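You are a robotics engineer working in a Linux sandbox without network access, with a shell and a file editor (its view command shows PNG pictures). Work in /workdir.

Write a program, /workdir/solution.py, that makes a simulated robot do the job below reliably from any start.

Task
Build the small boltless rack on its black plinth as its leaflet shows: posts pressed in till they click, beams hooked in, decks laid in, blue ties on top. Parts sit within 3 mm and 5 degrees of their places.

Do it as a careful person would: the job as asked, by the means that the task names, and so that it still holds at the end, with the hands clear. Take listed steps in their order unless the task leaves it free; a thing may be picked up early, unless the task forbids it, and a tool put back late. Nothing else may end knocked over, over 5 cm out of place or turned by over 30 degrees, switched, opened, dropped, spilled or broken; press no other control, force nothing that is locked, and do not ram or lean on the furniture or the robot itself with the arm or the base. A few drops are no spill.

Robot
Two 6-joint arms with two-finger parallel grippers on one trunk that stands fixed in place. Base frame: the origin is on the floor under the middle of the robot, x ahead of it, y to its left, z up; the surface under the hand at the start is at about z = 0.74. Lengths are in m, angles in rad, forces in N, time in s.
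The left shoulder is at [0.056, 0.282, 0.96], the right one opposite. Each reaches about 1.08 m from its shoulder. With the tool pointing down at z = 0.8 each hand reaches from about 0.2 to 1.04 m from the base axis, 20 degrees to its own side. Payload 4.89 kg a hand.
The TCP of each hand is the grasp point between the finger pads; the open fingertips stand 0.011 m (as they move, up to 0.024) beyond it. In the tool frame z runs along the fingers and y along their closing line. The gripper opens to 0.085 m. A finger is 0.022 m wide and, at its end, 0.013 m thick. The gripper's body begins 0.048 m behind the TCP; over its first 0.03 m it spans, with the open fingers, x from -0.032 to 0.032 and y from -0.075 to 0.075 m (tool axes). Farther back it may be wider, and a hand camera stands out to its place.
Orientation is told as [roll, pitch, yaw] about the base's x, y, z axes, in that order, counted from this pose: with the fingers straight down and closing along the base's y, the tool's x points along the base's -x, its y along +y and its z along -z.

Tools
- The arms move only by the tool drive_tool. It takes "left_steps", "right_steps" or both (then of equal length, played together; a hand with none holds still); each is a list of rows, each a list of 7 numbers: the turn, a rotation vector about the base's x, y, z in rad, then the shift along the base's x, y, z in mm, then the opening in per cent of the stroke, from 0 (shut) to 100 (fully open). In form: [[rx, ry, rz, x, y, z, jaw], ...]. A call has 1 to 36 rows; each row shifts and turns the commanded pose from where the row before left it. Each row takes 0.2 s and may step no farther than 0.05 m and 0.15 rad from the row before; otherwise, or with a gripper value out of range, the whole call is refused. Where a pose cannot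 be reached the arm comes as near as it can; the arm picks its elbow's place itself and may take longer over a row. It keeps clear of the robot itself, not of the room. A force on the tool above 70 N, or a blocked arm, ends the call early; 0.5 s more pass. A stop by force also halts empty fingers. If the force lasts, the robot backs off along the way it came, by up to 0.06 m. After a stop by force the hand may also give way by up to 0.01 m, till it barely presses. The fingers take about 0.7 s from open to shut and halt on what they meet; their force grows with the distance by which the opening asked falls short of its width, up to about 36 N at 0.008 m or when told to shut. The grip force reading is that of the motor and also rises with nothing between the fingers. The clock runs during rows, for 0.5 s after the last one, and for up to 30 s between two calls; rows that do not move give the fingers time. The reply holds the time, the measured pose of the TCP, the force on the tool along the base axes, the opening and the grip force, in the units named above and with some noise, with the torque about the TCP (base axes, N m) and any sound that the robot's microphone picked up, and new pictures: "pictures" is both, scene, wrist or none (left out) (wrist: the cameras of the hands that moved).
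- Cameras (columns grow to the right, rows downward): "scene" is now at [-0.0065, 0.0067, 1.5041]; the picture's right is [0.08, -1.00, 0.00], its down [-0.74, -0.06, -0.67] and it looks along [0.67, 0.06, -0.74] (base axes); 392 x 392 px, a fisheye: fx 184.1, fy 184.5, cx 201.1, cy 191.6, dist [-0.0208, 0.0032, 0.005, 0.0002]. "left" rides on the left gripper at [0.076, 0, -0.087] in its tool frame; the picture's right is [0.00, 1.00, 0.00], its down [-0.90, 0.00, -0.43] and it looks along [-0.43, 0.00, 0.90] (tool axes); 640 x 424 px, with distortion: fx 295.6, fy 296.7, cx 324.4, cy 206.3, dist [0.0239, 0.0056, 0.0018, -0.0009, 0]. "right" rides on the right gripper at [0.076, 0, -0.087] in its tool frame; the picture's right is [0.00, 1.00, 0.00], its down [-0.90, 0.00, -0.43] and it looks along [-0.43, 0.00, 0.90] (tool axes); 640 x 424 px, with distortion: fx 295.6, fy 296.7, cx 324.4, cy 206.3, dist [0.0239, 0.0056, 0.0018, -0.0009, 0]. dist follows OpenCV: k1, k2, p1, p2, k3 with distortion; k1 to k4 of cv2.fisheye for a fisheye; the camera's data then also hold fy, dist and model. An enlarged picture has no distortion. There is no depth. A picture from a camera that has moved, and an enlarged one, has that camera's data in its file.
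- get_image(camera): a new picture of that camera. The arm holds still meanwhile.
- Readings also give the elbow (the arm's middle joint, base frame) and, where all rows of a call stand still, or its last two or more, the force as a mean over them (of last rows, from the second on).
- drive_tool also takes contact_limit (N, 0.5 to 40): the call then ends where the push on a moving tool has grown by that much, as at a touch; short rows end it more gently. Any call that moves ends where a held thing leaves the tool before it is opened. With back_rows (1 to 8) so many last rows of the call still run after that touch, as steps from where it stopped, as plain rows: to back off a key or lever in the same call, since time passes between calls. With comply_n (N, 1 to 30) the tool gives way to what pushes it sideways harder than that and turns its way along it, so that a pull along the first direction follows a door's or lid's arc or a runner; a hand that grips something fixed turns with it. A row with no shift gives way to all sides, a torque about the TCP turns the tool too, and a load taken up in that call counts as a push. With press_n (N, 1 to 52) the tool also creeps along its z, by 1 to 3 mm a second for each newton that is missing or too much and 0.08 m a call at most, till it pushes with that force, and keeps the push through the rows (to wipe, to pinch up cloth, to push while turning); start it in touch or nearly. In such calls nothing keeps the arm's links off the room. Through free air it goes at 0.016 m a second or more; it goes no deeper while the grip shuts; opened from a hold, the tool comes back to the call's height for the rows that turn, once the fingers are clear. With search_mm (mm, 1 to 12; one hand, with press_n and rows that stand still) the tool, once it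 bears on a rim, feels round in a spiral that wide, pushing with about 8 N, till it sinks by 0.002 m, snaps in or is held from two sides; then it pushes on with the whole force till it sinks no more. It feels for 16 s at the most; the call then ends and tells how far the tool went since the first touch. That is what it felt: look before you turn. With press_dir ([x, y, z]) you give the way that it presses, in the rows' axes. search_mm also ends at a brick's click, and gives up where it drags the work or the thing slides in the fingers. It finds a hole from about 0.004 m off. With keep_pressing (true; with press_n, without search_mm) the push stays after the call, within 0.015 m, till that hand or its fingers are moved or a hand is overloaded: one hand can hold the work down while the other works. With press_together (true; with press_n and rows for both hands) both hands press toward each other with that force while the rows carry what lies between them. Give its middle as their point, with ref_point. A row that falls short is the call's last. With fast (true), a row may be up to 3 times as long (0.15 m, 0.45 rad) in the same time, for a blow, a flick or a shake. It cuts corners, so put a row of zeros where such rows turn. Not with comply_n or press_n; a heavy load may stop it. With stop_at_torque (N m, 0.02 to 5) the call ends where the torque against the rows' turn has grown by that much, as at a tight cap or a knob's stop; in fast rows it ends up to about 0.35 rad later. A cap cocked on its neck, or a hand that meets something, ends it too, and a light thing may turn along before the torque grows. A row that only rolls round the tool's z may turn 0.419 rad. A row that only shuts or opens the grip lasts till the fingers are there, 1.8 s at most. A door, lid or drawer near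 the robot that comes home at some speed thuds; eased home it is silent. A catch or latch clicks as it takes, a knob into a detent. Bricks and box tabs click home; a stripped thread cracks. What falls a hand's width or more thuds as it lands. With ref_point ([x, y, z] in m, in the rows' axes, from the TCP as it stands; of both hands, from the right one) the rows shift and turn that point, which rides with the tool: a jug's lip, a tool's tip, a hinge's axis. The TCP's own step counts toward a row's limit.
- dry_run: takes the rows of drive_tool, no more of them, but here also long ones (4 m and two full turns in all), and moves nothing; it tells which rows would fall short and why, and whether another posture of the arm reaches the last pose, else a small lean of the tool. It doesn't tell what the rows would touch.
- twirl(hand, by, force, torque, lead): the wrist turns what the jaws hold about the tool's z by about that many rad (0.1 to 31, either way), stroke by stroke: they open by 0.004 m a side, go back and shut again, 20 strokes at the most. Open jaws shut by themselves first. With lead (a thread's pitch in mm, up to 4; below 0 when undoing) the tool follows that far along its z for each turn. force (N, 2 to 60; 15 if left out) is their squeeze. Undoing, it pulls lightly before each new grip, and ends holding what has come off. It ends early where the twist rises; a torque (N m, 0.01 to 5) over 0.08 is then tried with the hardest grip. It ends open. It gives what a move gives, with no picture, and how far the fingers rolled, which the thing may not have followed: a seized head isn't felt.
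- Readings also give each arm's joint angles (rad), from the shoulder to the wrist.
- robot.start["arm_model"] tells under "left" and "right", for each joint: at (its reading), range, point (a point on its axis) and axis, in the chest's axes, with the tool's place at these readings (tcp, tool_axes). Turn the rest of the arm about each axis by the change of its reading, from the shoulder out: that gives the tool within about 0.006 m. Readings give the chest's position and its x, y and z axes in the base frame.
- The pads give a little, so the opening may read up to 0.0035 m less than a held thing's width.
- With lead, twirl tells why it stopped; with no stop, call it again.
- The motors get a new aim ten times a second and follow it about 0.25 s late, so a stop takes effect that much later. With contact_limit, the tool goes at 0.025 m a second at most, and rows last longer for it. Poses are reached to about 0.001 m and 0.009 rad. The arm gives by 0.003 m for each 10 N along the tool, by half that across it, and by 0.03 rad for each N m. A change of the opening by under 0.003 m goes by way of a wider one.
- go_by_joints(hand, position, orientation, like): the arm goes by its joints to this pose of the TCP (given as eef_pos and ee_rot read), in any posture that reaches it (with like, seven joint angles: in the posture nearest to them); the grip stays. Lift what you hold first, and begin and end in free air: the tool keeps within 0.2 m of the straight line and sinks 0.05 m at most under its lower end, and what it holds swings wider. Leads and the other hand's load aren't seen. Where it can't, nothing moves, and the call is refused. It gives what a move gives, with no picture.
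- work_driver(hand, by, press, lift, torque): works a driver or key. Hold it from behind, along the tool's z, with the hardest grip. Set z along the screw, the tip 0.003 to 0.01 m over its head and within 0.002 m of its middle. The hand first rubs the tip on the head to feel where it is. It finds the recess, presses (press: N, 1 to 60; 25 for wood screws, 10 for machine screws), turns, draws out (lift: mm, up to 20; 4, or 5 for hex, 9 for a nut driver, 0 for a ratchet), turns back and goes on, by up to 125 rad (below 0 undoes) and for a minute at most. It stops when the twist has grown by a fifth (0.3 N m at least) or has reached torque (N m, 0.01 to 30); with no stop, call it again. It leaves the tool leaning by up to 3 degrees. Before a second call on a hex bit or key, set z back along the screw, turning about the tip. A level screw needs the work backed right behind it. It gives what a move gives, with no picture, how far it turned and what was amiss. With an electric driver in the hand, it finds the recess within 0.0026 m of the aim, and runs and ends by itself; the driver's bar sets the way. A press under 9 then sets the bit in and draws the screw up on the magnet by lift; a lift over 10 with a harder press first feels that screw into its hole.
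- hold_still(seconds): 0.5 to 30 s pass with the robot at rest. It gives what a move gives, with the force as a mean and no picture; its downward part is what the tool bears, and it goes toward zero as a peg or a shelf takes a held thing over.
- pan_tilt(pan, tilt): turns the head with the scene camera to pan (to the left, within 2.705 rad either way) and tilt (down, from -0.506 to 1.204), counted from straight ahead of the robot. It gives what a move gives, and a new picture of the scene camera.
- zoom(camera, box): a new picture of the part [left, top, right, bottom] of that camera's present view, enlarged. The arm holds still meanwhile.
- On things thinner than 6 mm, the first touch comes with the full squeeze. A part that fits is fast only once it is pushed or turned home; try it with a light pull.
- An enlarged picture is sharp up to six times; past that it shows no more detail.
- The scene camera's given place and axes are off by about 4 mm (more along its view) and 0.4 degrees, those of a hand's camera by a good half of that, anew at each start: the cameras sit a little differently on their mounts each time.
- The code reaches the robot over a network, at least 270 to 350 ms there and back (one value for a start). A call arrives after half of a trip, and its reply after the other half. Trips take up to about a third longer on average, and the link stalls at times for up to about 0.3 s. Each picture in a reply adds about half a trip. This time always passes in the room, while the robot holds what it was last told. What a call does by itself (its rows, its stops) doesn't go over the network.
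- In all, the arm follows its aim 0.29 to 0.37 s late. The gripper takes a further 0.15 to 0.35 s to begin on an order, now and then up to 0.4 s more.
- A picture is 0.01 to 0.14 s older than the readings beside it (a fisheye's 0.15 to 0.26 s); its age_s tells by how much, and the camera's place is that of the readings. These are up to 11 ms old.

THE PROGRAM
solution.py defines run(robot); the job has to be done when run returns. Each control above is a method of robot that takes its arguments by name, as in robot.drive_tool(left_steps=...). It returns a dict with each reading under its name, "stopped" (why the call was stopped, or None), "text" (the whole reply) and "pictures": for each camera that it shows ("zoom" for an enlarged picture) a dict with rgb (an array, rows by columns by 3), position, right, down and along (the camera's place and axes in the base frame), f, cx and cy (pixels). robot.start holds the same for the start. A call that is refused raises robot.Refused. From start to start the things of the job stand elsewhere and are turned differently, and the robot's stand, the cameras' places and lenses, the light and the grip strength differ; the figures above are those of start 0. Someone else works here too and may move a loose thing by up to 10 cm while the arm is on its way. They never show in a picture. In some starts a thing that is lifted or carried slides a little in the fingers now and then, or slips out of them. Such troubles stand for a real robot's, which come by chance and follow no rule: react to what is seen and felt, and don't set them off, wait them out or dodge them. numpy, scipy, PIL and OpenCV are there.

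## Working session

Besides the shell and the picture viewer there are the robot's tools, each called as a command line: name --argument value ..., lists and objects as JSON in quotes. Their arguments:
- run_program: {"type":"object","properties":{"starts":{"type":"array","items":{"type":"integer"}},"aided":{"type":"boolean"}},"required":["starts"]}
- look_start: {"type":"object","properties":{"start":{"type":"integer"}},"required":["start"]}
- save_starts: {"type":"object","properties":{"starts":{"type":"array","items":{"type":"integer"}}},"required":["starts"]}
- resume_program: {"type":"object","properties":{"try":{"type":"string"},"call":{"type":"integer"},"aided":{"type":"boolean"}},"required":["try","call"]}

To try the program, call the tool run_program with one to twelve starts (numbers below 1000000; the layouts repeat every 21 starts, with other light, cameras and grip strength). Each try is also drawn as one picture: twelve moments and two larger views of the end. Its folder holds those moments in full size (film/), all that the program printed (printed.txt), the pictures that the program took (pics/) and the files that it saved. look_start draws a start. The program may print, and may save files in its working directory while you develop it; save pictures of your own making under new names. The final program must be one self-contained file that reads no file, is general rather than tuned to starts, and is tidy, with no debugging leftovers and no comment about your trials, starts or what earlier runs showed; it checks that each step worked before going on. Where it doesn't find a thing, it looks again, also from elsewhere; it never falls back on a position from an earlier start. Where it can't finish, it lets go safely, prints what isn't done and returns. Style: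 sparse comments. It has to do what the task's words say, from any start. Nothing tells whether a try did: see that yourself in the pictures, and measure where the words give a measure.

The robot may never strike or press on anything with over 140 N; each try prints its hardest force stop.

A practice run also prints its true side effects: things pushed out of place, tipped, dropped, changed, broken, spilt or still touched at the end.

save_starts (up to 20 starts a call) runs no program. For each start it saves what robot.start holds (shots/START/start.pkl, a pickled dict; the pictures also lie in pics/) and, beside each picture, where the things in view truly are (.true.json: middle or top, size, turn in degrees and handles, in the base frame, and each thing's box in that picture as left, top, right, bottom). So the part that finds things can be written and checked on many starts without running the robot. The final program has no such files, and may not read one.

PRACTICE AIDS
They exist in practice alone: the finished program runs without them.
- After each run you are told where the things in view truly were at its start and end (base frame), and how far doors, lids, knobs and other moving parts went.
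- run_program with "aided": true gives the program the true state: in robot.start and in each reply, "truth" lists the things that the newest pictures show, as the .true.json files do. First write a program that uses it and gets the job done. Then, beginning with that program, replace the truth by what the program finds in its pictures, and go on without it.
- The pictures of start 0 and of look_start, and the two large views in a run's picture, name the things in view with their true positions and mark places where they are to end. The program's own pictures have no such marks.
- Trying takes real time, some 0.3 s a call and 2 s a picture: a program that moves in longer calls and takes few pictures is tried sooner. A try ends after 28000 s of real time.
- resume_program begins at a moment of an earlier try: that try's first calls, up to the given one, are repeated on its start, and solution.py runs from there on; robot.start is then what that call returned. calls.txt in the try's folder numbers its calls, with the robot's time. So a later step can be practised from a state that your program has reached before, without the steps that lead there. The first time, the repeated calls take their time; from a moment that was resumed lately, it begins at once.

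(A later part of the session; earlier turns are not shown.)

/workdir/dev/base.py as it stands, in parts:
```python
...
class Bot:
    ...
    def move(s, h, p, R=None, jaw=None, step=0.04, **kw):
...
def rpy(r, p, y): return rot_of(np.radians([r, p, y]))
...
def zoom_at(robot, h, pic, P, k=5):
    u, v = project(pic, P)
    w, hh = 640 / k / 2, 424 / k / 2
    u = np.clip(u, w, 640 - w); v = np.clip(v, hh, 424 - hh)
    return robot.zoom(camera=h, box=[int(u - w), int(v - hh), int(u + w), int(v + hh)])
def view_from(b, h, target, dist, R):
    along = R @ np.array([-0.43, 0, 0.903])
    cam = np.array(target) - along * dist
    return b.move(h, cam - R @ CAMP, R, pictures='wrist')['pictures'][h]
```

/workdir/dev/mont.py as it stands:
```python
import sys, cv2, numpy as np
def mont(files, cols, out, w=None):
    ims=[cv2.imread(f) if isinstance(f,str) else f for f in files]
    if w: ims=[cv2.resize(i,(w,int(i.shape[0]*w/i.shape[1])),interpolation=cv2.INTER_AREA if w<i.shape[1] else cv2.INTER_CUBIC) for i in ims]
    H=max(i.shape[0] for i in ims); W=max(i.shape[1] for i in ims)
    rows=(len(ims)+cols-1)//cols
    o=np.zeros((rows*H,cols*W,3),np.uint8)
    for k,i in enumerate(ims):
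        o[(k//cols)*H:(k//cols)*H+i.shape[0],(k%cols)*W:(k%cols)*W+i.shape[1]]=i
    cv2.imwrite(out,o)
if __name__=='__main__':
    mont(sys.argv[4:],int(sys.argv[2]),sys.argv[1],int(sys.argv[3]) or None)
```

run_program --starts '[0]'

```text
start 0: the program ran to its end; ended at 93 s after 57 calls; force stops 0; side effects: none; picture: runs/006_start0/film.png
truly, at the start (base frame, m): rack plinth middle [0.898, -0.072, 0.759], turned -93.0 degrees; rack beam middle [0.654, -0.085, 0.761], turned -90.0 degrees; rack beam middle [0.691, -0.085, 0.761], turned -90.0 degrees; rack deck middle [0.7, -0.325, 0.757], turned -84.0 degrees; rack beam middle [0.728, -0.085, 0.761], turned -90.0 degrees; rack beam middle [0.765, -0.085, 0.761], turned -90.0 degrees; rack deck middle [0.899, -0.308, 0.757], turned -4.0 degrees; end tie middle [0.674, 0.18, 0.75], turned -6.0 degrees; end tie middle [0.753, 0.123, 0.75], turned 13.0 degrees; rack post middle [1.021, 0.044, 0.842], turned -97.0 degrees; rack post middle [0.86, 0.163, 0.85], turned -116.0 degrees; rack post middle [1.043, 0.107, 0.842], turned -161.0 degrees; rack post middle [0.883, 0.22, 0.85], turned -25.0 degrees; white tray middle [0.73, 0.44, 0.76], turned -90.0 degrees
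truly, at the end (base frame, m): rack plinth middle [0.898, -0.072, 0.759], turned -93.0 degrees; rack beam middle [0.654, -0.085, 0.761], turned -90.0 degrees; rack beam middle [0.691, -0.085, 0.761], turned -90.0 degrees; rack deck middle [0.7, -0.325, 0.757], turned -84.0 degrees; rack beam middle [0.728, -0.085, 0.761], turned -90.0 degrees; rack beam middle [0.765, -0.085, 0.761], turned -90.0 degrees; rack deck middle [0.899, -0.308, 0.757], turned -4.0 degrees; end tie middle [0.674, 0.18, 0.75], turned -6.0 degrees; end tie middle [0.753, 0.123, 0.75], turned 13.0 degrees; rack post middle [1.021, 0.044, 0.842], turned -97.0 degrees; rack post middle [0.86, 0.163, 0.85], turned -116.0 degrees; rack post middle [1.043, 0.107, 0.842], turned -161.0 degrees; rack post middle [0.883, 0.22, 0.85], turned -25.0 degrees
49 None
[0, 0, 0, 0.4, 0, 0, 100]1 8.8 [0.8027, -0.346, 1.063] [-0.002, 0.0, 0.0] [-0.1, -0.5, 0.1] 0.0849 None
[0, 0, 0, -1, 0, 0, 100]1 10.0 [0.8027, -0.346, 1.063] [-0.002, 0.0, 0.0] [-1.2, 0.4, -0.2] 0.0849 None
[0, 0, 0, 0, 1, 0, 100]1 11.3 [0.8026, -0.3449, 1.0631] [-0.002, 0.0, 0.0] [-0.3, 0.6, -0.1] 0.0849 None
[0, 0, 0, 0, -1, 0, 100]1 12.5 [0.8028, -0.3459, 1.0629] [-0.002, 0.0, 0.0] [-0.1, -0.3, 0.2] 0.0849 None
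[0, 0, 0, 0, 0, 1, 100]1 13.7 [0.8028, -0.3459, 1.0629] [-0.002, 0.0, 0.0] [0.0, -0.1, -0.1] 0.0849 None
[0, 0, 0, 0, 0, -1, 100]1 14.9 [0.8028, -0.3459, 1.0622] [-0.002, 0.0, 0.0] [0.4, 0.3, -0.4] 0.0849 None
[0, 0, 0.005, 0, 0, 0, 100]1 16.1 [0.8028, -0.3459, 1.0621] [-0.002, 0.0, 0.005] [-0.4, 0.2, 0.0] 0.0849 None
[0, 0, -0.005, 0, 0, 0, 100]1 17.3 [0.8028, -0.3459, 1.0622] [-0.002, 0.0, 0.0] [0.8, 0.4, 0.7] 0.0849 None
[0, 0.01, 0, 0, 0, 0, 100]1 18.5 [0.8027, -0.3459, 1.0622] [-0.002, 0.009, 0.0] [-0.5, 0.1, 0.2] 0.0849 None
[0, -0.01, 0, 0, 0, 0, 100]1 19.7 [0.803, -0.3459, 1.0622] [-0.002, 0.0, 0.0] [0.9, 0.4, -0.1] 0.0849 None
[0, 0, 0, -40, -20, 0, 100]3 21.2 [0.6819, -0.4055, 1.0616] [0.002, -0.004, -0.002] [-0.2, -0.4, -0.2] 0.0849 None
[0, 0, 0, 0, 0, 0, 100]1 22.4 [0.6821, -0.4054, 1.0615] [-0.002, 0.0, 0.0] [0.3, 0.1, 0.0] 0.0849 None
cal 25.2 [0.8013, -0.1017, 0.999] [-0.003, 0.002, 0.0] [0.9, 0.3, -0.6] 0.0849 None
cal2 26.6 [0.8013, -0.1019, 0.9989] [-0.002, 0.0, 0.0] [0.4, -0.3, 0.1] 0.0849 None
cal 29.0 [0.7894, -0.1754, 0.9817] [0.003, -0.175, 0.702] [0.0, 0.0, -1.6] 0.0849 None
cal2 30.4 [0.7894, -0.1752, 0.9816] [0.003, -0.173, 0.7] [-0.5, 0.0, 0.4] 0.0849 None
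cal 33.7 [0.7882, -0.0234, 0.9805] [0.0, -0.173, -0.7] [-0.2, -0.3, -0.4] 0.0849 None
cal2 35.1 [0.7883, -0.0236, 0.9804] [0.0, -0.173, -0.698] [0.2, 0.5, 0.4] 0.0849 None
cal 39.9 [0.8495, -0.1783, 0.9983] [-0.002, -0.009, 1.571] [0.4, 0.1, 0.1] 0.0849 None
cal2 41.3 [0.8497, -0.1784, 0.9982] [-0.004, -0.009, 1.569] [0.9, -0.2, 1.1] 0.0849 None
cal 43.7 [0.8004, -0.1605, 0.9979] [0.0, 0.007, 2.271] [-0.1, 0.6, 0.3] 0.0849 None
cal2 45.0 [0.8004, -0.1606, 0.998] [0.0, 0.007, 2.269] [-0.2, 0.5, -0.1] 0.0849 None
cal 49.8 [0.7144, -0.0996, 1.0092] [0.004, 0.173, -0.003] [-0.5, -0.1, -1.2] 0.0849 None
cal2 51.2 [0.7144, -0.0995, 1.009] [0.004, 0.173, -0.002] [-0.9, -0.5, -0.7] 0.0849 None
cal 53.4 [0.7541, -0.0999, 0.9051] [-0.002, -0.436, 0.0] [0.1, 0.2, -0.7] 0.0849 None
cal2 54.8 [0.7542, -0.0999, 0.9051] [-0.002, -0.438, 0.002] [0.0, 0.0, -0.4] 0.0849 None
```

```bash
cd /workdir; d=$(ls -d runs/* | tail -1); ls $d $d/pics | grep -v json | tr '\n' ' '; cat $d/printed.txt
```

```text
runs/006_start0: calls.txt film film.png log.pkl pics printed.txt solution.py  runs/006_start0/pics: 000_left.png 000_right.png 000_scene.png 022_right.png 024_right.png 025_right.png 026_right.png 027_right.png 029_right.png 030_right.png 032_right.png 033_right.png 034_right.png 035_right.png 037_right.png 038_right.png 039_right.png 045_right.png 047_left.png 051_right.png 055_right.png 061_left.png 066_left.png 071_left.png s 0.0 [0.6823, -0.4063, 1.0625] [-0.002, 0.0, 0.0] [-0.2, -0.2, -0.4] 0.0849 None
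hold 1.2 [0.6824, -0.406, 1.0625] [-0.002, 0.0, 0.0] [-0.2, 0.6, 0.9] 0.0849 None
[0, 0, 0, 40, 20, 0, 100]3 2.9 [0.8024, -0.3461, 1.0632] [-0.002, 0.002, 0.0] [0.2, -0.3, 0.9] 0.0849 None
[0, 0, 0, 0, 0, 0, 100]1 4.2 [0.8022, -0.3459, 1.0636] [-0.002, 0.0, 0.0] [0.5, -0.1, 0.0] 0.0849 None
[0, 0, 0, 0, 0, 0, 100]1 5.3 [0.8022, -0.3459, 1.0635] [-0.002, 0.0, 0.0] [0.7, -0.2, 0.4] 0.0849 None
[0, 0, 0, 0.3, 0, 0, 100]1 6.5 [0.8029, -0.346, 1.0627] [-0.002, 0.0, 0.0] [0.7, -0.3, -0.3] 0.0849 None
[0, 0, 0, 0.3, 0, 0, 100]1 7.7 [0.8027, -0.346, 1.063] [-0.002, 0.0, 0.0] [0.1, 0.0, -1.1] 0.0849 None
[0, 0, 0, 0.4, 0, 0, 100]1 8.8 [0.8027, -0.346, 1.063] [-0.002, 0.0, 0.0] [-0.1, -0.5, 0.1] 0.0849 None
[0, 0, 0, -1, 0, 0, 100]1 10.0 [0.8027, -0.346, 1.063] [-0.002, 0.0, 0.0] [-1.2, 0.4, -0.2] 0.0849 None
[0, 0, 0, 0, 1, 0, 100]1 11.3 [0.8026, -0.3449, 1.0631] [-0.002, 0.0, 0.0] [-0.3, 0.6, -0.1] 0.0849 None
[0, 0, 0, 0, -1, 0, 100]1 12.5 [0.8028, -0.3459, 1.0629] [-0.002, 0.0, 0.0] [-0.1, -0.3, 0.2] 0.0849 None
[0, 0, 0, 0, 0, 1, 100]1 13.7 [0.8028, -0.3459, 1.0629] [-0.002, 0.0, 0.0] [0.0, -0.1, -0.1] 0.0849 None
[0, 0, 0, 0, 0, -1, 100]1 14.9 [0.8028, -0.3459, 1.0622] [-0.002, 0.0, 0.0] [0.4, 0.3, -0.4] 0.0849 None
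[0, 0, 0.005, 0, 0, 0, 100]1 16.1 [0.8028, -0.3459, 1.0621] [-0.002, 0.0, 0.005] [-0.4, 0.2, 0.0] 0.0849 None
[0, 0, -0.005, 0, 0, 0, 100]1 17.3 [0.8028, -0.3459, 1.0622] [-0.002, 0.0, 0.0] [0.8, 0.4, 0.7] 0.0849 None
[0, 0.01, 0, 0, 0, 0, 100]1 18.5 [0.8027, -0.3459, 1.0622] [-0.002, 0.009, 0.0] [-0.5, 0.1, 0.2] 0.0849 None
[0, -0.01, 0, 0, 0, 0, 100]1 19.7 [0.803, -0.3459, 1.0622] [-0.002, 0.0, 0.0] [0.9, 0.4, -0.1] 0.0849 None
[0, 0, 0, -40, -20, 0, 100]3 21.2 [0.6819, -0.4055, 1.0616] [0.002, -0.004, -0.002] [-0.2, -0.4, -0.2] 0.0849 None
[0, 0, 0, 0, 0, 0, 100]1 22.4 [0.6821, -0.4054, 1.0615] [-0.002, 0.0, 0.0] [0.3, 0.1, 0.0] 0.0849 None
cal 25.2 [0.8013, -0.1017, 0.999] [-0.003, 0.002, 0.0] [0.9, 0.3, -0.6] 0.0849 None
cal2 26.6 [0.8013, -0.1019, 0.9989] [-0.002, 0.0, 0.0] [0.4, -0.3, 0.1] 0.0849 None
cal 29.0 [0.7894, -0.1754, 0.9817] [0.003, -0.175, 0.702] [0.0, 0.0, -1.6] 0.0849 None
cal2 30.4 [0.7894, -0.1752, 0.9816] [0.003, -0.173, 0.7] [-0.5, 0.0, 0.4] 0.0849 None
cal 33.7 [0.7882, -0.0234, 0.9805] [0.0, -0.173, -0.7] [-0.2, -0.3, -0.4] 0.0849 None
cal2 35.1 [0.7883, -0.0236, 0.9804] [0.0, -0.173, -0.698] [0.2, 0.5, 0.4] 0.0849 None
cal 39.9 [0.8495, -0.1783, 0.9983] [-0.002, -0.009, 1.571] [0.4, 0.1, 0.1] 0.0849 None
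cal2 41.3 [0.8497, -0.1784, 0.9982] [-0.004, -0.009, 1.569] [0.9, -0.2, 1.1] 0.0849 None
cal 43.7 [0.8004, -0.1605, 0.9979] [0.0, 0.007, 2.271] [-0.1, 0.6, 0.3] 0.0849 None
cal2 45.0 [0.8004, -0.1606, 0.998] [0.0, 0.007, 2.269] [-0.2, 0.5, -0.1] 0.0849 None
cal 49.8 [0.7144, -0.0996, 1.0092] [0.004, 0.173, -0.003] [-0.5, -0.1, -1.2] 0.0849 None
cal2 51.2 [0.7144, -0.0995, 1.009] [0.004, 0.173, -0.002] [-0.9, -0.5, -0.7] 0.0849 None
cal 53.4 [0.7541, -0.0999, 0.9051] [-0.002, -0.436, 0.0] [0.1, 0.2, -0.7] 0.0849 None
cal2 54.8 [0.7542, -0.0999, 0.9051] [-0.002, -0.438, 0.002] [0.0, 0.0, -0.4] 0.0849 None
```

```bash
cd /workdir; d=runs/006_start0/pics; python3 - <<'E'
import sys,cv2,numpy as np
sys.path.insert(0,'dev')
from mont import mont
d='runs/006_start0/pics/'
g=lambda f:(255*(cv2.imread(d+f+'.png')/255.)**0.6).astype(np.uint8)
mont([g(f) for f in '047_left 061_left 071_left 045_right 051_right 055_right 024_right 032_right 039_right'.split()],3,'dev/m.png')
E
```

```text
(no output)
```

View /workdir/dev/m.png

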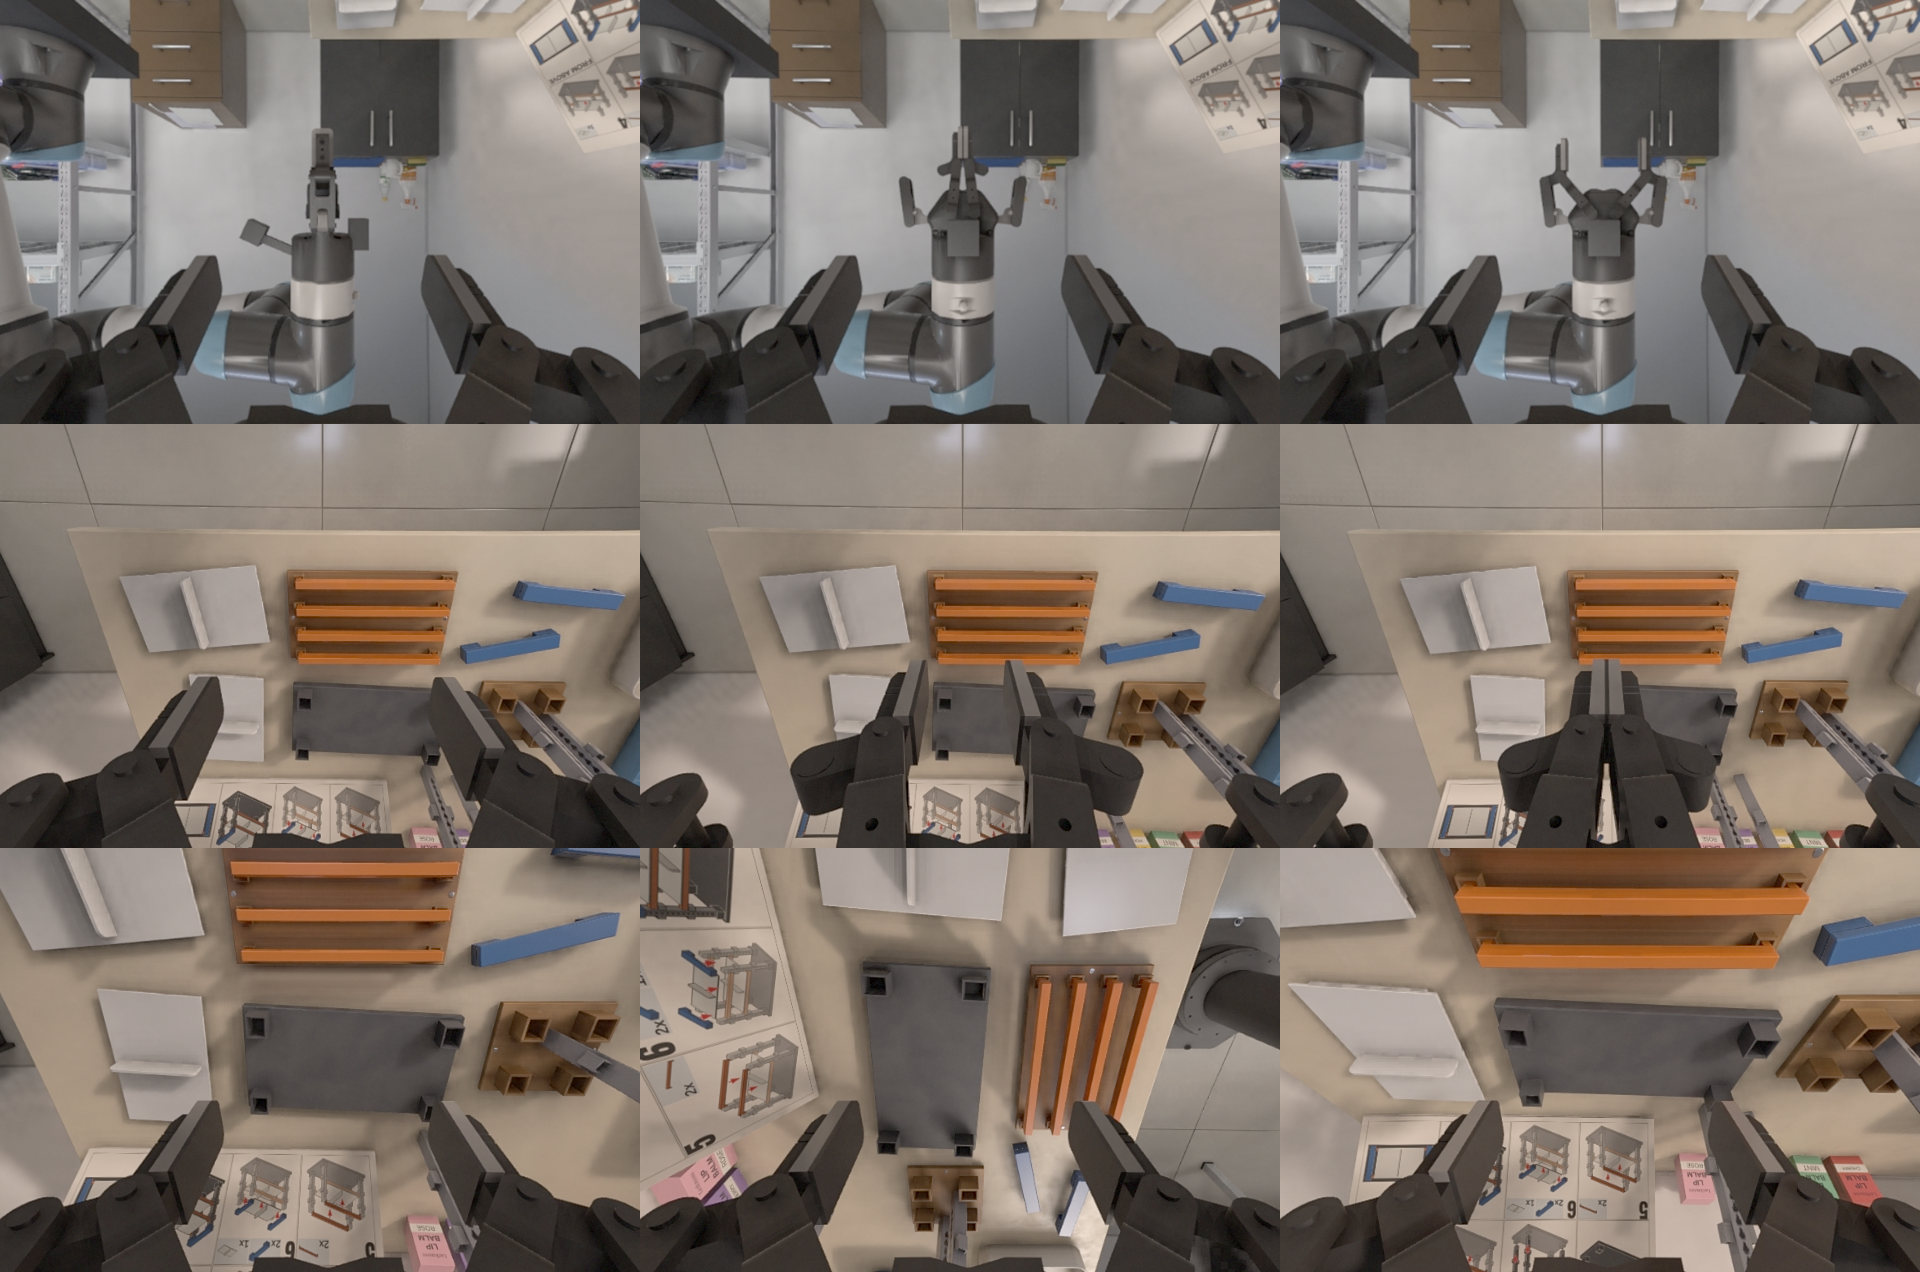

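```bash
cd /workdir; cat > dev/ba.py <<'E'
import pickle,numpy as np,cv2,sys
from scipy.optimize import least_squares
from scipy.spatial.transform import Rotation as Rot
np.set_printoptions(precision=3,suppress=True,linewidth=160)
L=pickle.load(open('runs/006_start0/log.pkl','rb'))
for tag in ('cal','cal2'):
    P=[r['pictures']['right'] for t,r in L if t==tag]
    sift=cv2.SIFT_create(contrastThreshold=0.01)
    F=[]
    for p in P:
        g=cv2.cvtColor(p['rgb'],cv2.COLOR_RGB2GRAY); g=cv2.resize(g,None,fx=2,fy=2,interpolation=cv2.INTER_CUBIC)
        k,d=sift.detectAndCompute(g,None)
        uv=(np.array([x.pt for x in k])-0.25+0.5)/2-0.5
        K=np.array([[p['f'],0,p['cx']],[0,p['fy'],p['cy']],[0,0,1]])
        n=cv2.undistortPoints(uv[:,None],K,p['dist'])[:,0]
        F.append((np.c_[n,np.ones(len(n))],d))
    A=[np.c_[p['right'],p['down'],p['along']] for p in P]; C=[p['position'] for p in P]
    M=[]
    for i in range(len(P)):
        for j in range(i):
            for a,b in cv2.BFMatcher().knnMatch(F[i][1],F[j][1],k=2):
                if a.distance<0.75*b.distance: M.append((i,j,F[i][0][a.queryIdx],F[j][0][a.trainIdx]))
    I=np.array([m[0] for m in M]);J=np.array([m[1] for m in M]);a=np.array([m[2] for m in M]);b=np.array([m[3] for m in M]);A=np.array(A);C=np.array(C)
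    def res(x):
        AA=A@Rot.from_rotvec(x[:3]*1e-3).as_matrix(); CC=C+A@x[3:6]*1e-3
        if len(x)>6:
            e=x[6:].reshape(-1,6)*1e-3; AA=AA@Rot.from_rotvec(e[:,:3]).as_matrix(); CC=CC+e[:,3:]
        da=np.einsum('nij,nj->ni',AA[I],a);db=np.einsum('nij,nj->ni',AA[J],b);t=CC[I]-CC[J]
        na=np.cross(t,db);nb=np.cross(t,da)
        return 296*np.sum(da*na,1)/np.sqrt(np.sum(na**2,1)+np.sum(nb**2,1))
    r=res(np.zeros(6)); k=abs(r)<4; I,J,a,b=I[k],J[k],a[k],b[k]
    s=least_squares(res,np.zeros(6),loss='cauchy',f_scale=0.3)
    print(tag,len(I),'before',np.median(abs(r[k])),'after',np.median(abs(s.fun)),s.x, np.sqrt(np.diag(np.linalg.inv(s.jac.T@s.jac)))*0.3)
    s=least_squares(lambda x:np.r_[res(x),x[6:]*0.2],np.r_[s.x,np.zeros(6*len(P))],loss='cauchy',f_scale=0.3)
    print(np.median(abs(s.fun[:len(I)])),s.x[:6]);print(s.x[6:].reshape(-1,6))
R0=np.diag([-1.,1,-1])
for t,r in L:
    if t=='cal2':
        p=r['pictures']['right'];A=np.c_[p['right'],p['down'],p['along']];R=Rot.from_euler('xyz',r['right_ee_rot']).as_matrix()@R0
        print(R.T@(p['position']-r['right_eef_pos'])*1000, Rot.from_matrix(R.T@A).as_rotvec(), p['age_s'])
E
python3 dev/ba.py
```

```text
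cal 2100 before 0.26889132917786696 after 0.20889032284319647 [ 0.375  1.916 -2.947 -1.054  0.329  0.536] [0.325 0.476 0.66  0.185 0.184 0.325]
0.14952237889459108 [-1.119  0.835 -1.826 -0.28  -0.852 -2.195]
[[-1.181  0.027 -0.019 -0.314 -0.565  0.164]
 [-0.278 -2.777 -0.316 -0.681  0.591 -0.044]
 [ 0.209  0.793 -0.193  0.019  0.139  0.098]
 [ 0.234 -0.965  0.379  0.337  0.     0.765]
 [-1.689  0.161  0.646 -0.091 -0.018 -0.037]
 [ 0.862 -0.106  0.123  0.328  0.376 -0.29 ]
 [ 0.897  0.772 -0.591  0.317 -0.56  -0.584]]
cal2 2068 before 0.23756004176012968 after 0.15774813914280655 [-0.295  1.124 -4.679 -0.526  0.713 -0.762] [0.318 0.405 0.521 0.165 0.177 0.302]
0.13751098222757221 [-1.037  0.156 -1.683 -0.387  0.428 -1.209]
[[-0.319  0.223  0.546 -0.236  0.002  0.093]
 [-0.148  0.935 -0.672  0.022 -0.482  0.073]
 [ 0.657  0.668 -0.364 -0.016 -0.443  0.261]
 [ 0.185 -1.251  0.181 -0.531 -0.156  0.243]
 [-0.35   0.474  0.25   0.158  0.454 -0.361]
 [ 1.484 -0.976  0.004  0.287  0.891  0.466]
 [-2.192 -0.508 -0.005  0.272 -0.077 -1.268]]
[ 76.7    -0.075 -87.5  ] [-0.349 -0.35   1.543] 0.026
[ 76.305   1.047 -88.148] [-0.347 -0.35   1.541] 0.034
[ 76.538  -0.871 -87.786] [-0.35  -0.35   1.542] 0.031
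[ 75.319   1.114 -87.387] [-0.347 -0.347  1.543] 0.021
[ 75.055   0.591 -87.677] [-0.348 -0.347  1.542] 0.042
[ 77.165   0.027 -87.219] [-0.349 -0.351  1.541] 0.029
[ 76.523   0.437 -88.181] [-0.349 -0.351  1.542] 0.037
```

```bash
cd /workdir; cat > dev/ba2.py <<'E'
exec(open('dev/ba.py').read().split("for tag in")[0])
R0=np.diag([-1.,1,-1])
st=pickle.load(open('shots/0/start.pkl','rb'))
def fk(m,q):
    T=np.eye(4)
    for a,p,ax,qq in zip(m['at'],m['point'],m['axis'],q):
        R=Rot.from_rotvec(np.array(ax)*(qq-a)).as_matrix();X=np.eye(4);X[:3,:3]=R;X[:3,3]=np.array(p)-R@p;T=T@X
    return T[:3,:3]@m['tcp']+T[:3,3]+[0,0,0.96],T[:3,:3]@np.array(m['tool_axes']).T
for t,r in [('s',st)]+L:
    if t in('s','cal','cal2','jaw'):
        p=r['pictures']['right'];A=np.c_[p['right'],p['down'],p['along']];R=Rot.from_euler('xyz',r['right_ee_rot']).as_matrix()@R0
        f,Rf=fk(st['arm_model']['right'],r['right_joint angles'])
        print(t,'cam-eef in tool',R.T@(p['position']-r['right_eef_pos'])*1000-[76,0,-87],'base',(p['position']-r['right_eef_pos']-R@[.076,0,-.087])*1000,'fk-eef',(f-r['right_eef_pos'])*1000, 'cam-fk',(Rf.T@(p['position']-f)*1000-[76,0,-87]))
for s in range(8):
    r=pickle.load(open(f'shots/{s}/start.pkl','rb'))
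    for h in('left','right'):
        p=r['pictures'][h];A=np.c_[p['right'],p['down'],p['along']];R=Rot.from_euler('xyz',r[h+'_ee_rot']).as_matrix()@R0
        print(s,h,R.T@(p['position']-r[h+'_eef_pos'])*1000,Rot.from_matrix(R.T@A).as_rotvec(),p['f'],p['fy'],p['cx'],p['cy'],p['dist'],p['rgb'].shape)
E
python3 dev/ba2.py
```

```text
s cam-eef in tool [ 0.6   -0.075 -0.7  ] base [-0.6   -0.074  0.7  ] fk-eef [ 0.359  0.049 -0.578] cam-fk [ 0.994 -0.137 -1.248]
cal cam-eef in tool [ 0.775  0.137 -0.547] base [-0.774  0.139  0.549] fk-eef [ 0.306 -0.412 -0.578] cam-fk [ 1.011  0.499 -1.189]
cal2 cam-eef in tool [ 0.7   -0.075 -0.5  ] base [-0.7   -0.074  0.5  ] fk-eef [ 0.4    0.06  -0.758] cam-fk [ 1.054 -0.146 -1.298]
cal cam-eef in tool [ 0.196  1.011 -1.211] base [-0.959  0.508  1.161] fk-eef [ 0.203 -0.067  0.707] cam-fk [ 0.451  1.1   -0.515]
cal2 cam-eef in tool [ 0.305  1.047 -1.148] base [-1.054  0.477  1.082] fk-eef [-0.242 -0.32   0.541] cam-fk [ 0.007  1.152 -0.553]
cal cam-eef in tool [ 0.53  -0.771 -0.683] base [-0.985 -0.178  0.581] fk-eef [ 0.226 -0.83  -0.839] cam-fk [ 1.15  -0.447 -1.571]
cal2 cam-eef in tool [ 0.538 -0.871 -0.786] base [-1.07  -0.24   0.681] fk-eef [ 0.126 -0.629 -0.739] cam-fk [ 0.973 -0.587 -1.539]
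cal cam-eef in tool [-0.684  1.241 -0.384] base [-1.242  0.68   0.388] fk-eef [-0.202  0.785 -0.535] cam-fk [ 0.255  1.03  -0.788]
cal2 cam-eef in tool [-0.681  1.114 -0.387] base [-1.114  0.679  0.388] fk-eef [-0.402  0.885 -0.435] cam-fk [ 0.358  0.877 -0.689]
cal cam-eef in tool [-1.022  0.675 -0.777] base [-1.179  0.351  0.77 ] fk-eef [-0.468  0.632  0.553] cam-fk [-0.334  0.874 -0.297]
cal2 cam-eef in tool [-0.945  0.591 -0.677] base [-1.063  0.348  0.67 ] fk-eef [-0.468  0.732  0.453] cam-fk [-0.179  0.851 -0.297]
cal cam-eef in tool [ 1.148  0.265 -0.12 ] base [-1.11   0.268  0.317] fk-eef [-0.114  0.401  0.419] cam-fk [ 0.742 -0.207  0.076]
cal2 cam-eef in tool [ 1.165  0.027 -0.219] base [-1.11   0.028  0.417] fk-eef [-0.513  0.197 -0.926] cam-fk [ 0.935 -0.092 -1.119]
cal cam-eef in tool [ 0.525  0.224 -1.167] base [-0.968  0.226  0.835] fk-eef [-0.411  0.801 -0.93 ] cam-fk [-0.177 -0.401 -1.781]
cal2 cam-eef in tool [ 0.523  0.437 -1.181] base [-0.975  0.437  0.847] fk-eef [-0.212  0.892 -0.684] cam-fk [ 0.027 -0.45  -1.722]
jaw cam-eef in tool [ 0.701  0.093 -0.6  ] base [-0.701  0.089  0.6  ] fk-eef [0.503 0.054 0.048] cam-fk [ 1.108  0.144 -0.636]
jaw cam-eef in tool [ 0.801  0.347 -0.599] base [-0.802  0.341  0.6  ] fk-eef [-0.068 -0.056  0.048] cam-fk [ 0.806  0.467 -0.486]
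jaw cam-eef in tool [ 0.8    0.32  -0.699] base [-0.799  0.32   0.701] fk-eef [-0.079 -0.035  0.178] cam-fk [ 0.714  0.275 -0.528]
0 left [ 75.4  -0.8 -86.8] [-0.348 -0.351  1.542] 295.6 296.7 324.4 206.3 [ 0.024  0.006  0.002 -0.001  0.   ] (424, 640, 3)
0 right [ 76.6    -0.075 -87.7  ] [-0.349 -0.35   1.543] 295.6 296.7 324.4 206.3 [ 0.024  0.006  0.002 -0.001  0.   ] (424, 640, 3)
1 left [ 76.8  -0.3 -86.7] [-0.349 -0.349  1.544] 295.6 296.7 324.4 206.3 [ 0.024  0.006  0.002 -0.001  0.   ] (424, 640, 3)
1 right [ 75.3     1.025 -87.502] [-0.35  -0.349  1.544] 295.6 296.7 324.4 206.3 [ 0.024  0.006  0.002 -0.001  0.   ] (424, 640, 3)
2 left [ 75.6  -0.7 -86.9] [-0.349 -0.348  1.542] 295.6 296.7 324.4 206.3 [ 0.024  0.006  0.002 -0.001  0.   ] (424, 640, 3)
2 right [ 77.1  -0.2 -87.7] [-0.349 -0.348  1.542] 295.6 296.7 324.4 206.3 [ 0.024  0.006  0.002 -0.001  0.   ] (424, 640, 3)
3 left [ 76.3  -0.8 -86.7] [-0.347 -0.348  1.543] 295.6 296.7 324.4 206.3 [ 0.024  0.006  0.002 -0.001  0.   ] (424, 640, 3)
3 right [ 76.5   1.  -87.6] [-0.347 -0.348  1.543] 295.6 296.7 324.4 206.3 [ 0.024  0.006  0.002 -0.001  0.   ] (424, 640, 3)
4 left [ 75.    0.4 -87. ] [-0.35  -0.349  1.542] 295.6 296.7 324.4 206.3 [ 0.024  0.006  0.002 -0.001  0.   ] (424, 640, 3)
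4 right [ 75.4  -0.8 -87.4] [-0.35  -0.349  1.543] 295.6 296.7 324.4 206.3 [ 0.024  0.006  0.002 -0.001  0.   ] (424, 640, 3)
5 left [ 74.8  -0.8 -86.9] [-0.348 -0.348  1.542] 295.6 296.7 324.4 206.3 [ 0.024  0.006  0.002 -0.001  0.   ] (424, 640, 3)
5 right [ 76.7  -0.1 -87.6] [-0.348 -0.348  1.542] 295.6 296.7 324.4 206.3 [ 0.024  0.006  0.002 -0.001  0.   ] (424, 640, 3)
6 left [ 75.8  -0.6 -86.6] [-0.35  -0.349  1.542] 295.6 296.7 324.4 206.3 [ 0.024  0.006  0.002 -0.001  0.   ] (424, 640, 3)
6 right [ 76.4   0.5 -87.3] [-0.35  -0.349  1.543] 295.6 296.7 324.4 206.3 [ 0.024  0.006  0.002 -0.001  0.   ] (424, 640, 3)
7 left [ 75.9  -1.  -86.9] [-0.348 -0.35   1.543] 295.6 296.7 324.4 206.3 [ 0.024  0.006  0.002 -0.001  0.   ] (424, 640, 3)
7 right [ 76.7   0.7 -87.7] [-0.348 -0.35   1.543] 295.6 296.7 324.4 206.3 [ 0.024  0.006  0.002 -0.001  0.   ] (424, 640, 3)
```

```bash
cd /workdir; cat > dev/e1.py <<'E'
LOG=[]
def keep(tag,r):
    LOG.append((tag,{k:v for k,v in r.items() if k!='arm_model'}))
    return r
def grip(b,h,j):
    b.jaw[h]=j; b.last=b.r.drive_tool(**{h+'_steps':[[0,0,0,0,0,0,j]]*2}); print('grip',h,j,b.last[h+'_grip_width'],b.last[h+'_grasp_force'],b.last[h+'_contact_force'])
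def shot(b,h,tag,tgt,d,R,ks=(5,),tg=None):
    view_from(b,h,tgt,d,R)
    b.last=b.r.drive_tool(**{h+'_steps':[[0,0,0,0,0,0,b.jaw[h]]]},pictures='wrist'); keep(tag,b.last); pic=b.last['pictures'][h]
    for t in (tg or [tgt]):
        for k in ks: keep(tag+'z',zoom_at(b.r,h,pic,t,k))
def run(robot):
    b = Bot(robot)
    side=rpy(0,-64.46,-90)   # left camera looks along -y
    b.move('left',[0.55,0.3,1.12],rpy(0,0,0))
    b.move('left',[0.55,0.2,1.12],side)
    # beam
    b.move('right',[0.654,-0.085,0.9],rpy(0,0,90),jaw=30)
    b.move('right',[0.654,-0.085,0.778]); grip(b,'right',0)
    b.move('right',[0.654,-0.085,0.8],step=0.005); print('lift',b.last['right_contact_force'])
    b.move('right',[0.6,-0.15,1.05],pictures='wrist'); keep('beam_own',b.last)
    shot(b,'left','beam_end',[0.6,-0.05,1.035],0.16,side)
    b.move('left',[0.55,0.2,1.12],side)
    b.move('right',[0.6,-0.15,1.05],rpy(0,0,0))
    shot(b,'left','beam_side',[0.695,-0.15,1.035],0.16,side)
    b.move('left',[0.55,0.2,1.12],side)
    b.move('right',[0.654,-0.085,0.9],rpy(0,0,90)); b.move('right',[0.654,-0.085,0.8]); b.move('right',[0.654,-0.085,0.777],contact_limit=6); grip(b,'right',30)
    b.move('right',[0.654,-0.085,0.9])
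    # deck
    b.move('right',[0.7,-0.325,0.9],rpy(0,0,6)); b.move('right',[0.7,-0.325,0.777]); grip(b,'right',0)
    b.move('right',[0.7,-0.325,0.9]); b.move('right',[0.6,-0.2,1.05],rpy(0,0,0),pictures='wrist'); keep('deck_own',b.last)
    shot(b,'left','deck_end',[0.6,-0.11,1.02],0.2,side,ks=(2.5,))
    b.move('right',[0.6,-0.2,1.05],rpy(70,0,0))
    shot(b,'left','deck_under',[0.6,-0.17,1.04],0.3,side,ks=(2,))
    b.move('right',[0.6,-0.2,1.05],rpy(0,0,0))
    b.move('right',[0.7,-0.325,0.9],rpy(0,0,6)); b.move('right',[0.7,-0.325,0.79]); b.move('right',[0.7,-0.325,0.775],contact_limit=6); grip(b,'right',100)
    b.move('right',[0.6,-0.325,1.1],rpy(0,0,0))
    side=rpy(0,-64.46,90)
    b.move('right',[0.55,-0.2,1.12],side)
    # tie
    b.move('left',[0.55,0.2,1.12],rpy(0,0,0))
    b.move('left',[0.674,0.18,0.9],rpy(0,0,-96),jaw=50); b.move('left',[0.674,0.18,0.768]); grip(b,'left',0)
    b.move('left',[0.674,0.18,0.9]); b.move('left',[0.6,0.2,1.05],rpy(0,0,0),pictures='wrist'); keep('tie_own',b.last)
    shot(b,'right','tie_side',[0.6,0.2,1.035],0.2,side,ks=(2.5,))
    b.move('left',[0.6,0.2,1.05],rpy(-90,0,0))
    shot(b,'right','tie_under',[0.652,0.172,1.05],0.16,side)
    b.move('right',[0.55,-0.2,1.12],side)
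    b.move('left',[0.6,0.2,1.05],rpy(0,0,0))
    b.move('left',[0.674,0.18,0.9],rpy(0,0,-96)); b.move('left',[0.674,0.18,0.78]); b.move('left',[0.674,0.18,0.766],contact_limit=6); grip(b,'left',50)
    b.move('left',[0.674,0.18,0.9]); b.move('left',[0.7,0.18,1.05],rpy(0,0,0))
    # post
    b.move('left',[0.86,0.163,1.02],rpy(0,-20,-26)); b.move('left',[0.86,0.163,0.945]); grip(b,'left',0)
    b.move('left',[0.86,0.163,1.03]); b.move('left',[0.6,0.2,1.15],rpy(0,-20,0),pictures='wrist'); keep('post_own',b.last)
    shot(b,'right','post_x',[0.6,0.2,1.05],0.2,side,ks=(4,),tg=[[0.6,0.2,1.11],[0.6,0.2,1.04],[0.6,0.2,0.97]])
    b.move('left',[0.6,0.2,1.15],rpy(0,-20,-90))
    shot(b,'right','post_y',[0.6,0.2,1.05],0.2,side,ks=(4,),tg=[[0.6,0.2,1.11],[0.6,0.2,1.04],[0.6,0.2,0.97]])
    b.move('left',[0.6,0.2,1.0],rpy(0,-20,-90))
    shot(b,'right','post_top',[0.6,0.2,0.88],0.16,rpy(0,-5,90),ks=(5,))
    pickle.dump(LOG,open('log.pkl','wb'))
E
cat dev/base.py dev/e1.py > solution.py
```

```text
(no output)
```

run_program --starts '[0]'

```text
start 0: the program ran to its end; ended at 168 s after 81 calls; force stops 0; side effects: cr post1 is still touched; picture: runs/007_start0/film.png
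truly, at the start (base frame, m): rack plinth middle [0.898, -0.072, 0.759], turned -93.0 degrees; rack beam middle [0.654, -0.085, 0.761], turned -90.0 degrees; rack beam middle [0.691, -0.085, 0.761], turned -90.0 degrees; rack deck middle [0.7, -0.325, 0.757], turned -84.0 degrees; rack beam middle [0.728, -0.085, 0.761], turned -90.0 degrees; rack beam middle [0.765, -0.085, 0.761], turned -90.0 degrees; rack deck middle [0.899, -0.308, 0.757], turned -4.0 degrees; end tie middle [0.674, 0.18, 0.75], turned -6.0 degrees; end tie middle [0.753, 0.123, 0.75], turned 13.0 degrees; rack post middle [1.021, 0.044, 0.842], turned -97.0 degrees; rack post middle [0.86, 0.163, 0.85], turned -116.0 degrees; rack post middle [1.043, 0.107, 0.842], turned -161.0 degrees; rack post middle [0.883, 0.22, 0.85], turned -25.0 degrees; white tray middle [0.73, 0.44, 0.76], turned -90.0 degrees
truly, at the end (base frame, m): rack plinth middle [0.898, -0.072, 0.759], turned -93.0 degrees; rack beam middle [0.655, -0.085, 0.761], turned -90.0 degrees; rack beam middle [0.691, -0.085, 0.761], turned -90.0 degrees; rack deck middle [0.7, -0.325, 0.758], turned -84.0 degrees; rack beam middle [0.728, -0.085, 0.761], turned -90.0 degrees; rack beam middle [0.765, -0.085, 0.761], turned -90.0 degrees; rack deck middle [0.899, -0.308, 0.757], turned -4.0 degrees; end tie middle [0.68, 0.244, 0.772], turned -6.0 degrees; end tie middle [0.753, 0.123, 0.75], turned 13.0 degrees; rack post middle [1.021, 0.044, 0.842], turned -97.0 degrees; rack post middle [0.6, 0.206, 0.902], turned 180.0 degrees; rack post middle [1.043, 0.107, 0.842], turned -161.0 degrees; rack post middle [0.883, 0.22, 0.85], turned -25.0 degrees; white tray middle [0.753, 0.451, 0.76], turned -83.0 degrees
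grip right 0 0.0097 35.6 [2.6, -0.1, 0.2]
lift [-0.7, 0.1, -0.9]
grip right 30 0.0254 0.1 [-0.5, 0.0, 0.4]
grip right 0 0.0039 32.4 [-0.1, -0.9, 0.3]
stopped stopped in row 1 (right hand): the force on the tool changed by as much as was asked; the commanded pose now lies on the row's line, as far along as the tool got
grip right 100 0.0852 0.1 [-0.5, 0.8, 0.8]
grip left 0 0.0236 35.8 [-0.5, -0.9, 2.0]
stopped stopped in row 1 (left hand): the force on the tool changed by as much as was asked; the commanded pose now lies on the row's line, as far along as the tool got
grip left 50 0.0424 0.1 [0.9, -0.3, -0.2]
grip left 0 0.0161 35.9 [0.4, -0.6, 0.4]
```

```bash
cd /workdir; d=$(ls -d runs/* | tail -1); cat $d/printed.txt; python3 - $d <<'E'
import sys,cv2,numpy as np,pickle
sys.path.insert(0,'dev')
from mont import mont
L=pickle.load(open(sys.argv[1]+'/log.pkl','rb'))
ims=[]
for t,r in L:
    for k,p in r['pictures'].items():
        if k=='zoom' or 'own' in t:
            i=(255*(p['rgb'][::-1,::-1,::-1]/255.)**0.6).astype(np.uint8).copy(); cv2.putText(i,t,(5,20),0,0.7,(0,255,255),2); ims.append(i)
mont(ims[:9],3,'dev/m.png');mont(ims[9:],3,'dev/m2.png')
E
```

```text
grip right 0 0.0097 35.6 [2.6, -0.1, 0.2]
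lift [-0.7, 0.1, -0.9]
grip right 30 0.0254 0.1 [-0.5, 0.0, 0.4]
grip right 0 0.0039 32.4 [-0.1, -0.9, 0.3]
stopped stopped in row 1 (right hand): the force on the tool changed by as much as was asked; the commanded pose now lies on the row's line, as far along as the tool got
grip right 100 0.0852 0.1 [-0.5, 0.8, 0.8]
grip left 0 0.0236 35.8 [-0.5, -0.9, 2.0]
stopped stopped in row 1 (left hand): the force on the tool changed by as much as was asked; the commanded pose now lies on the row's line, as far along as the tool got
grip left 50 0.0424 0.1 [0.9, -0.3, -0.2]
grip left 0 0.0161 35.9 [0.4, -0.6, 0.4]
```

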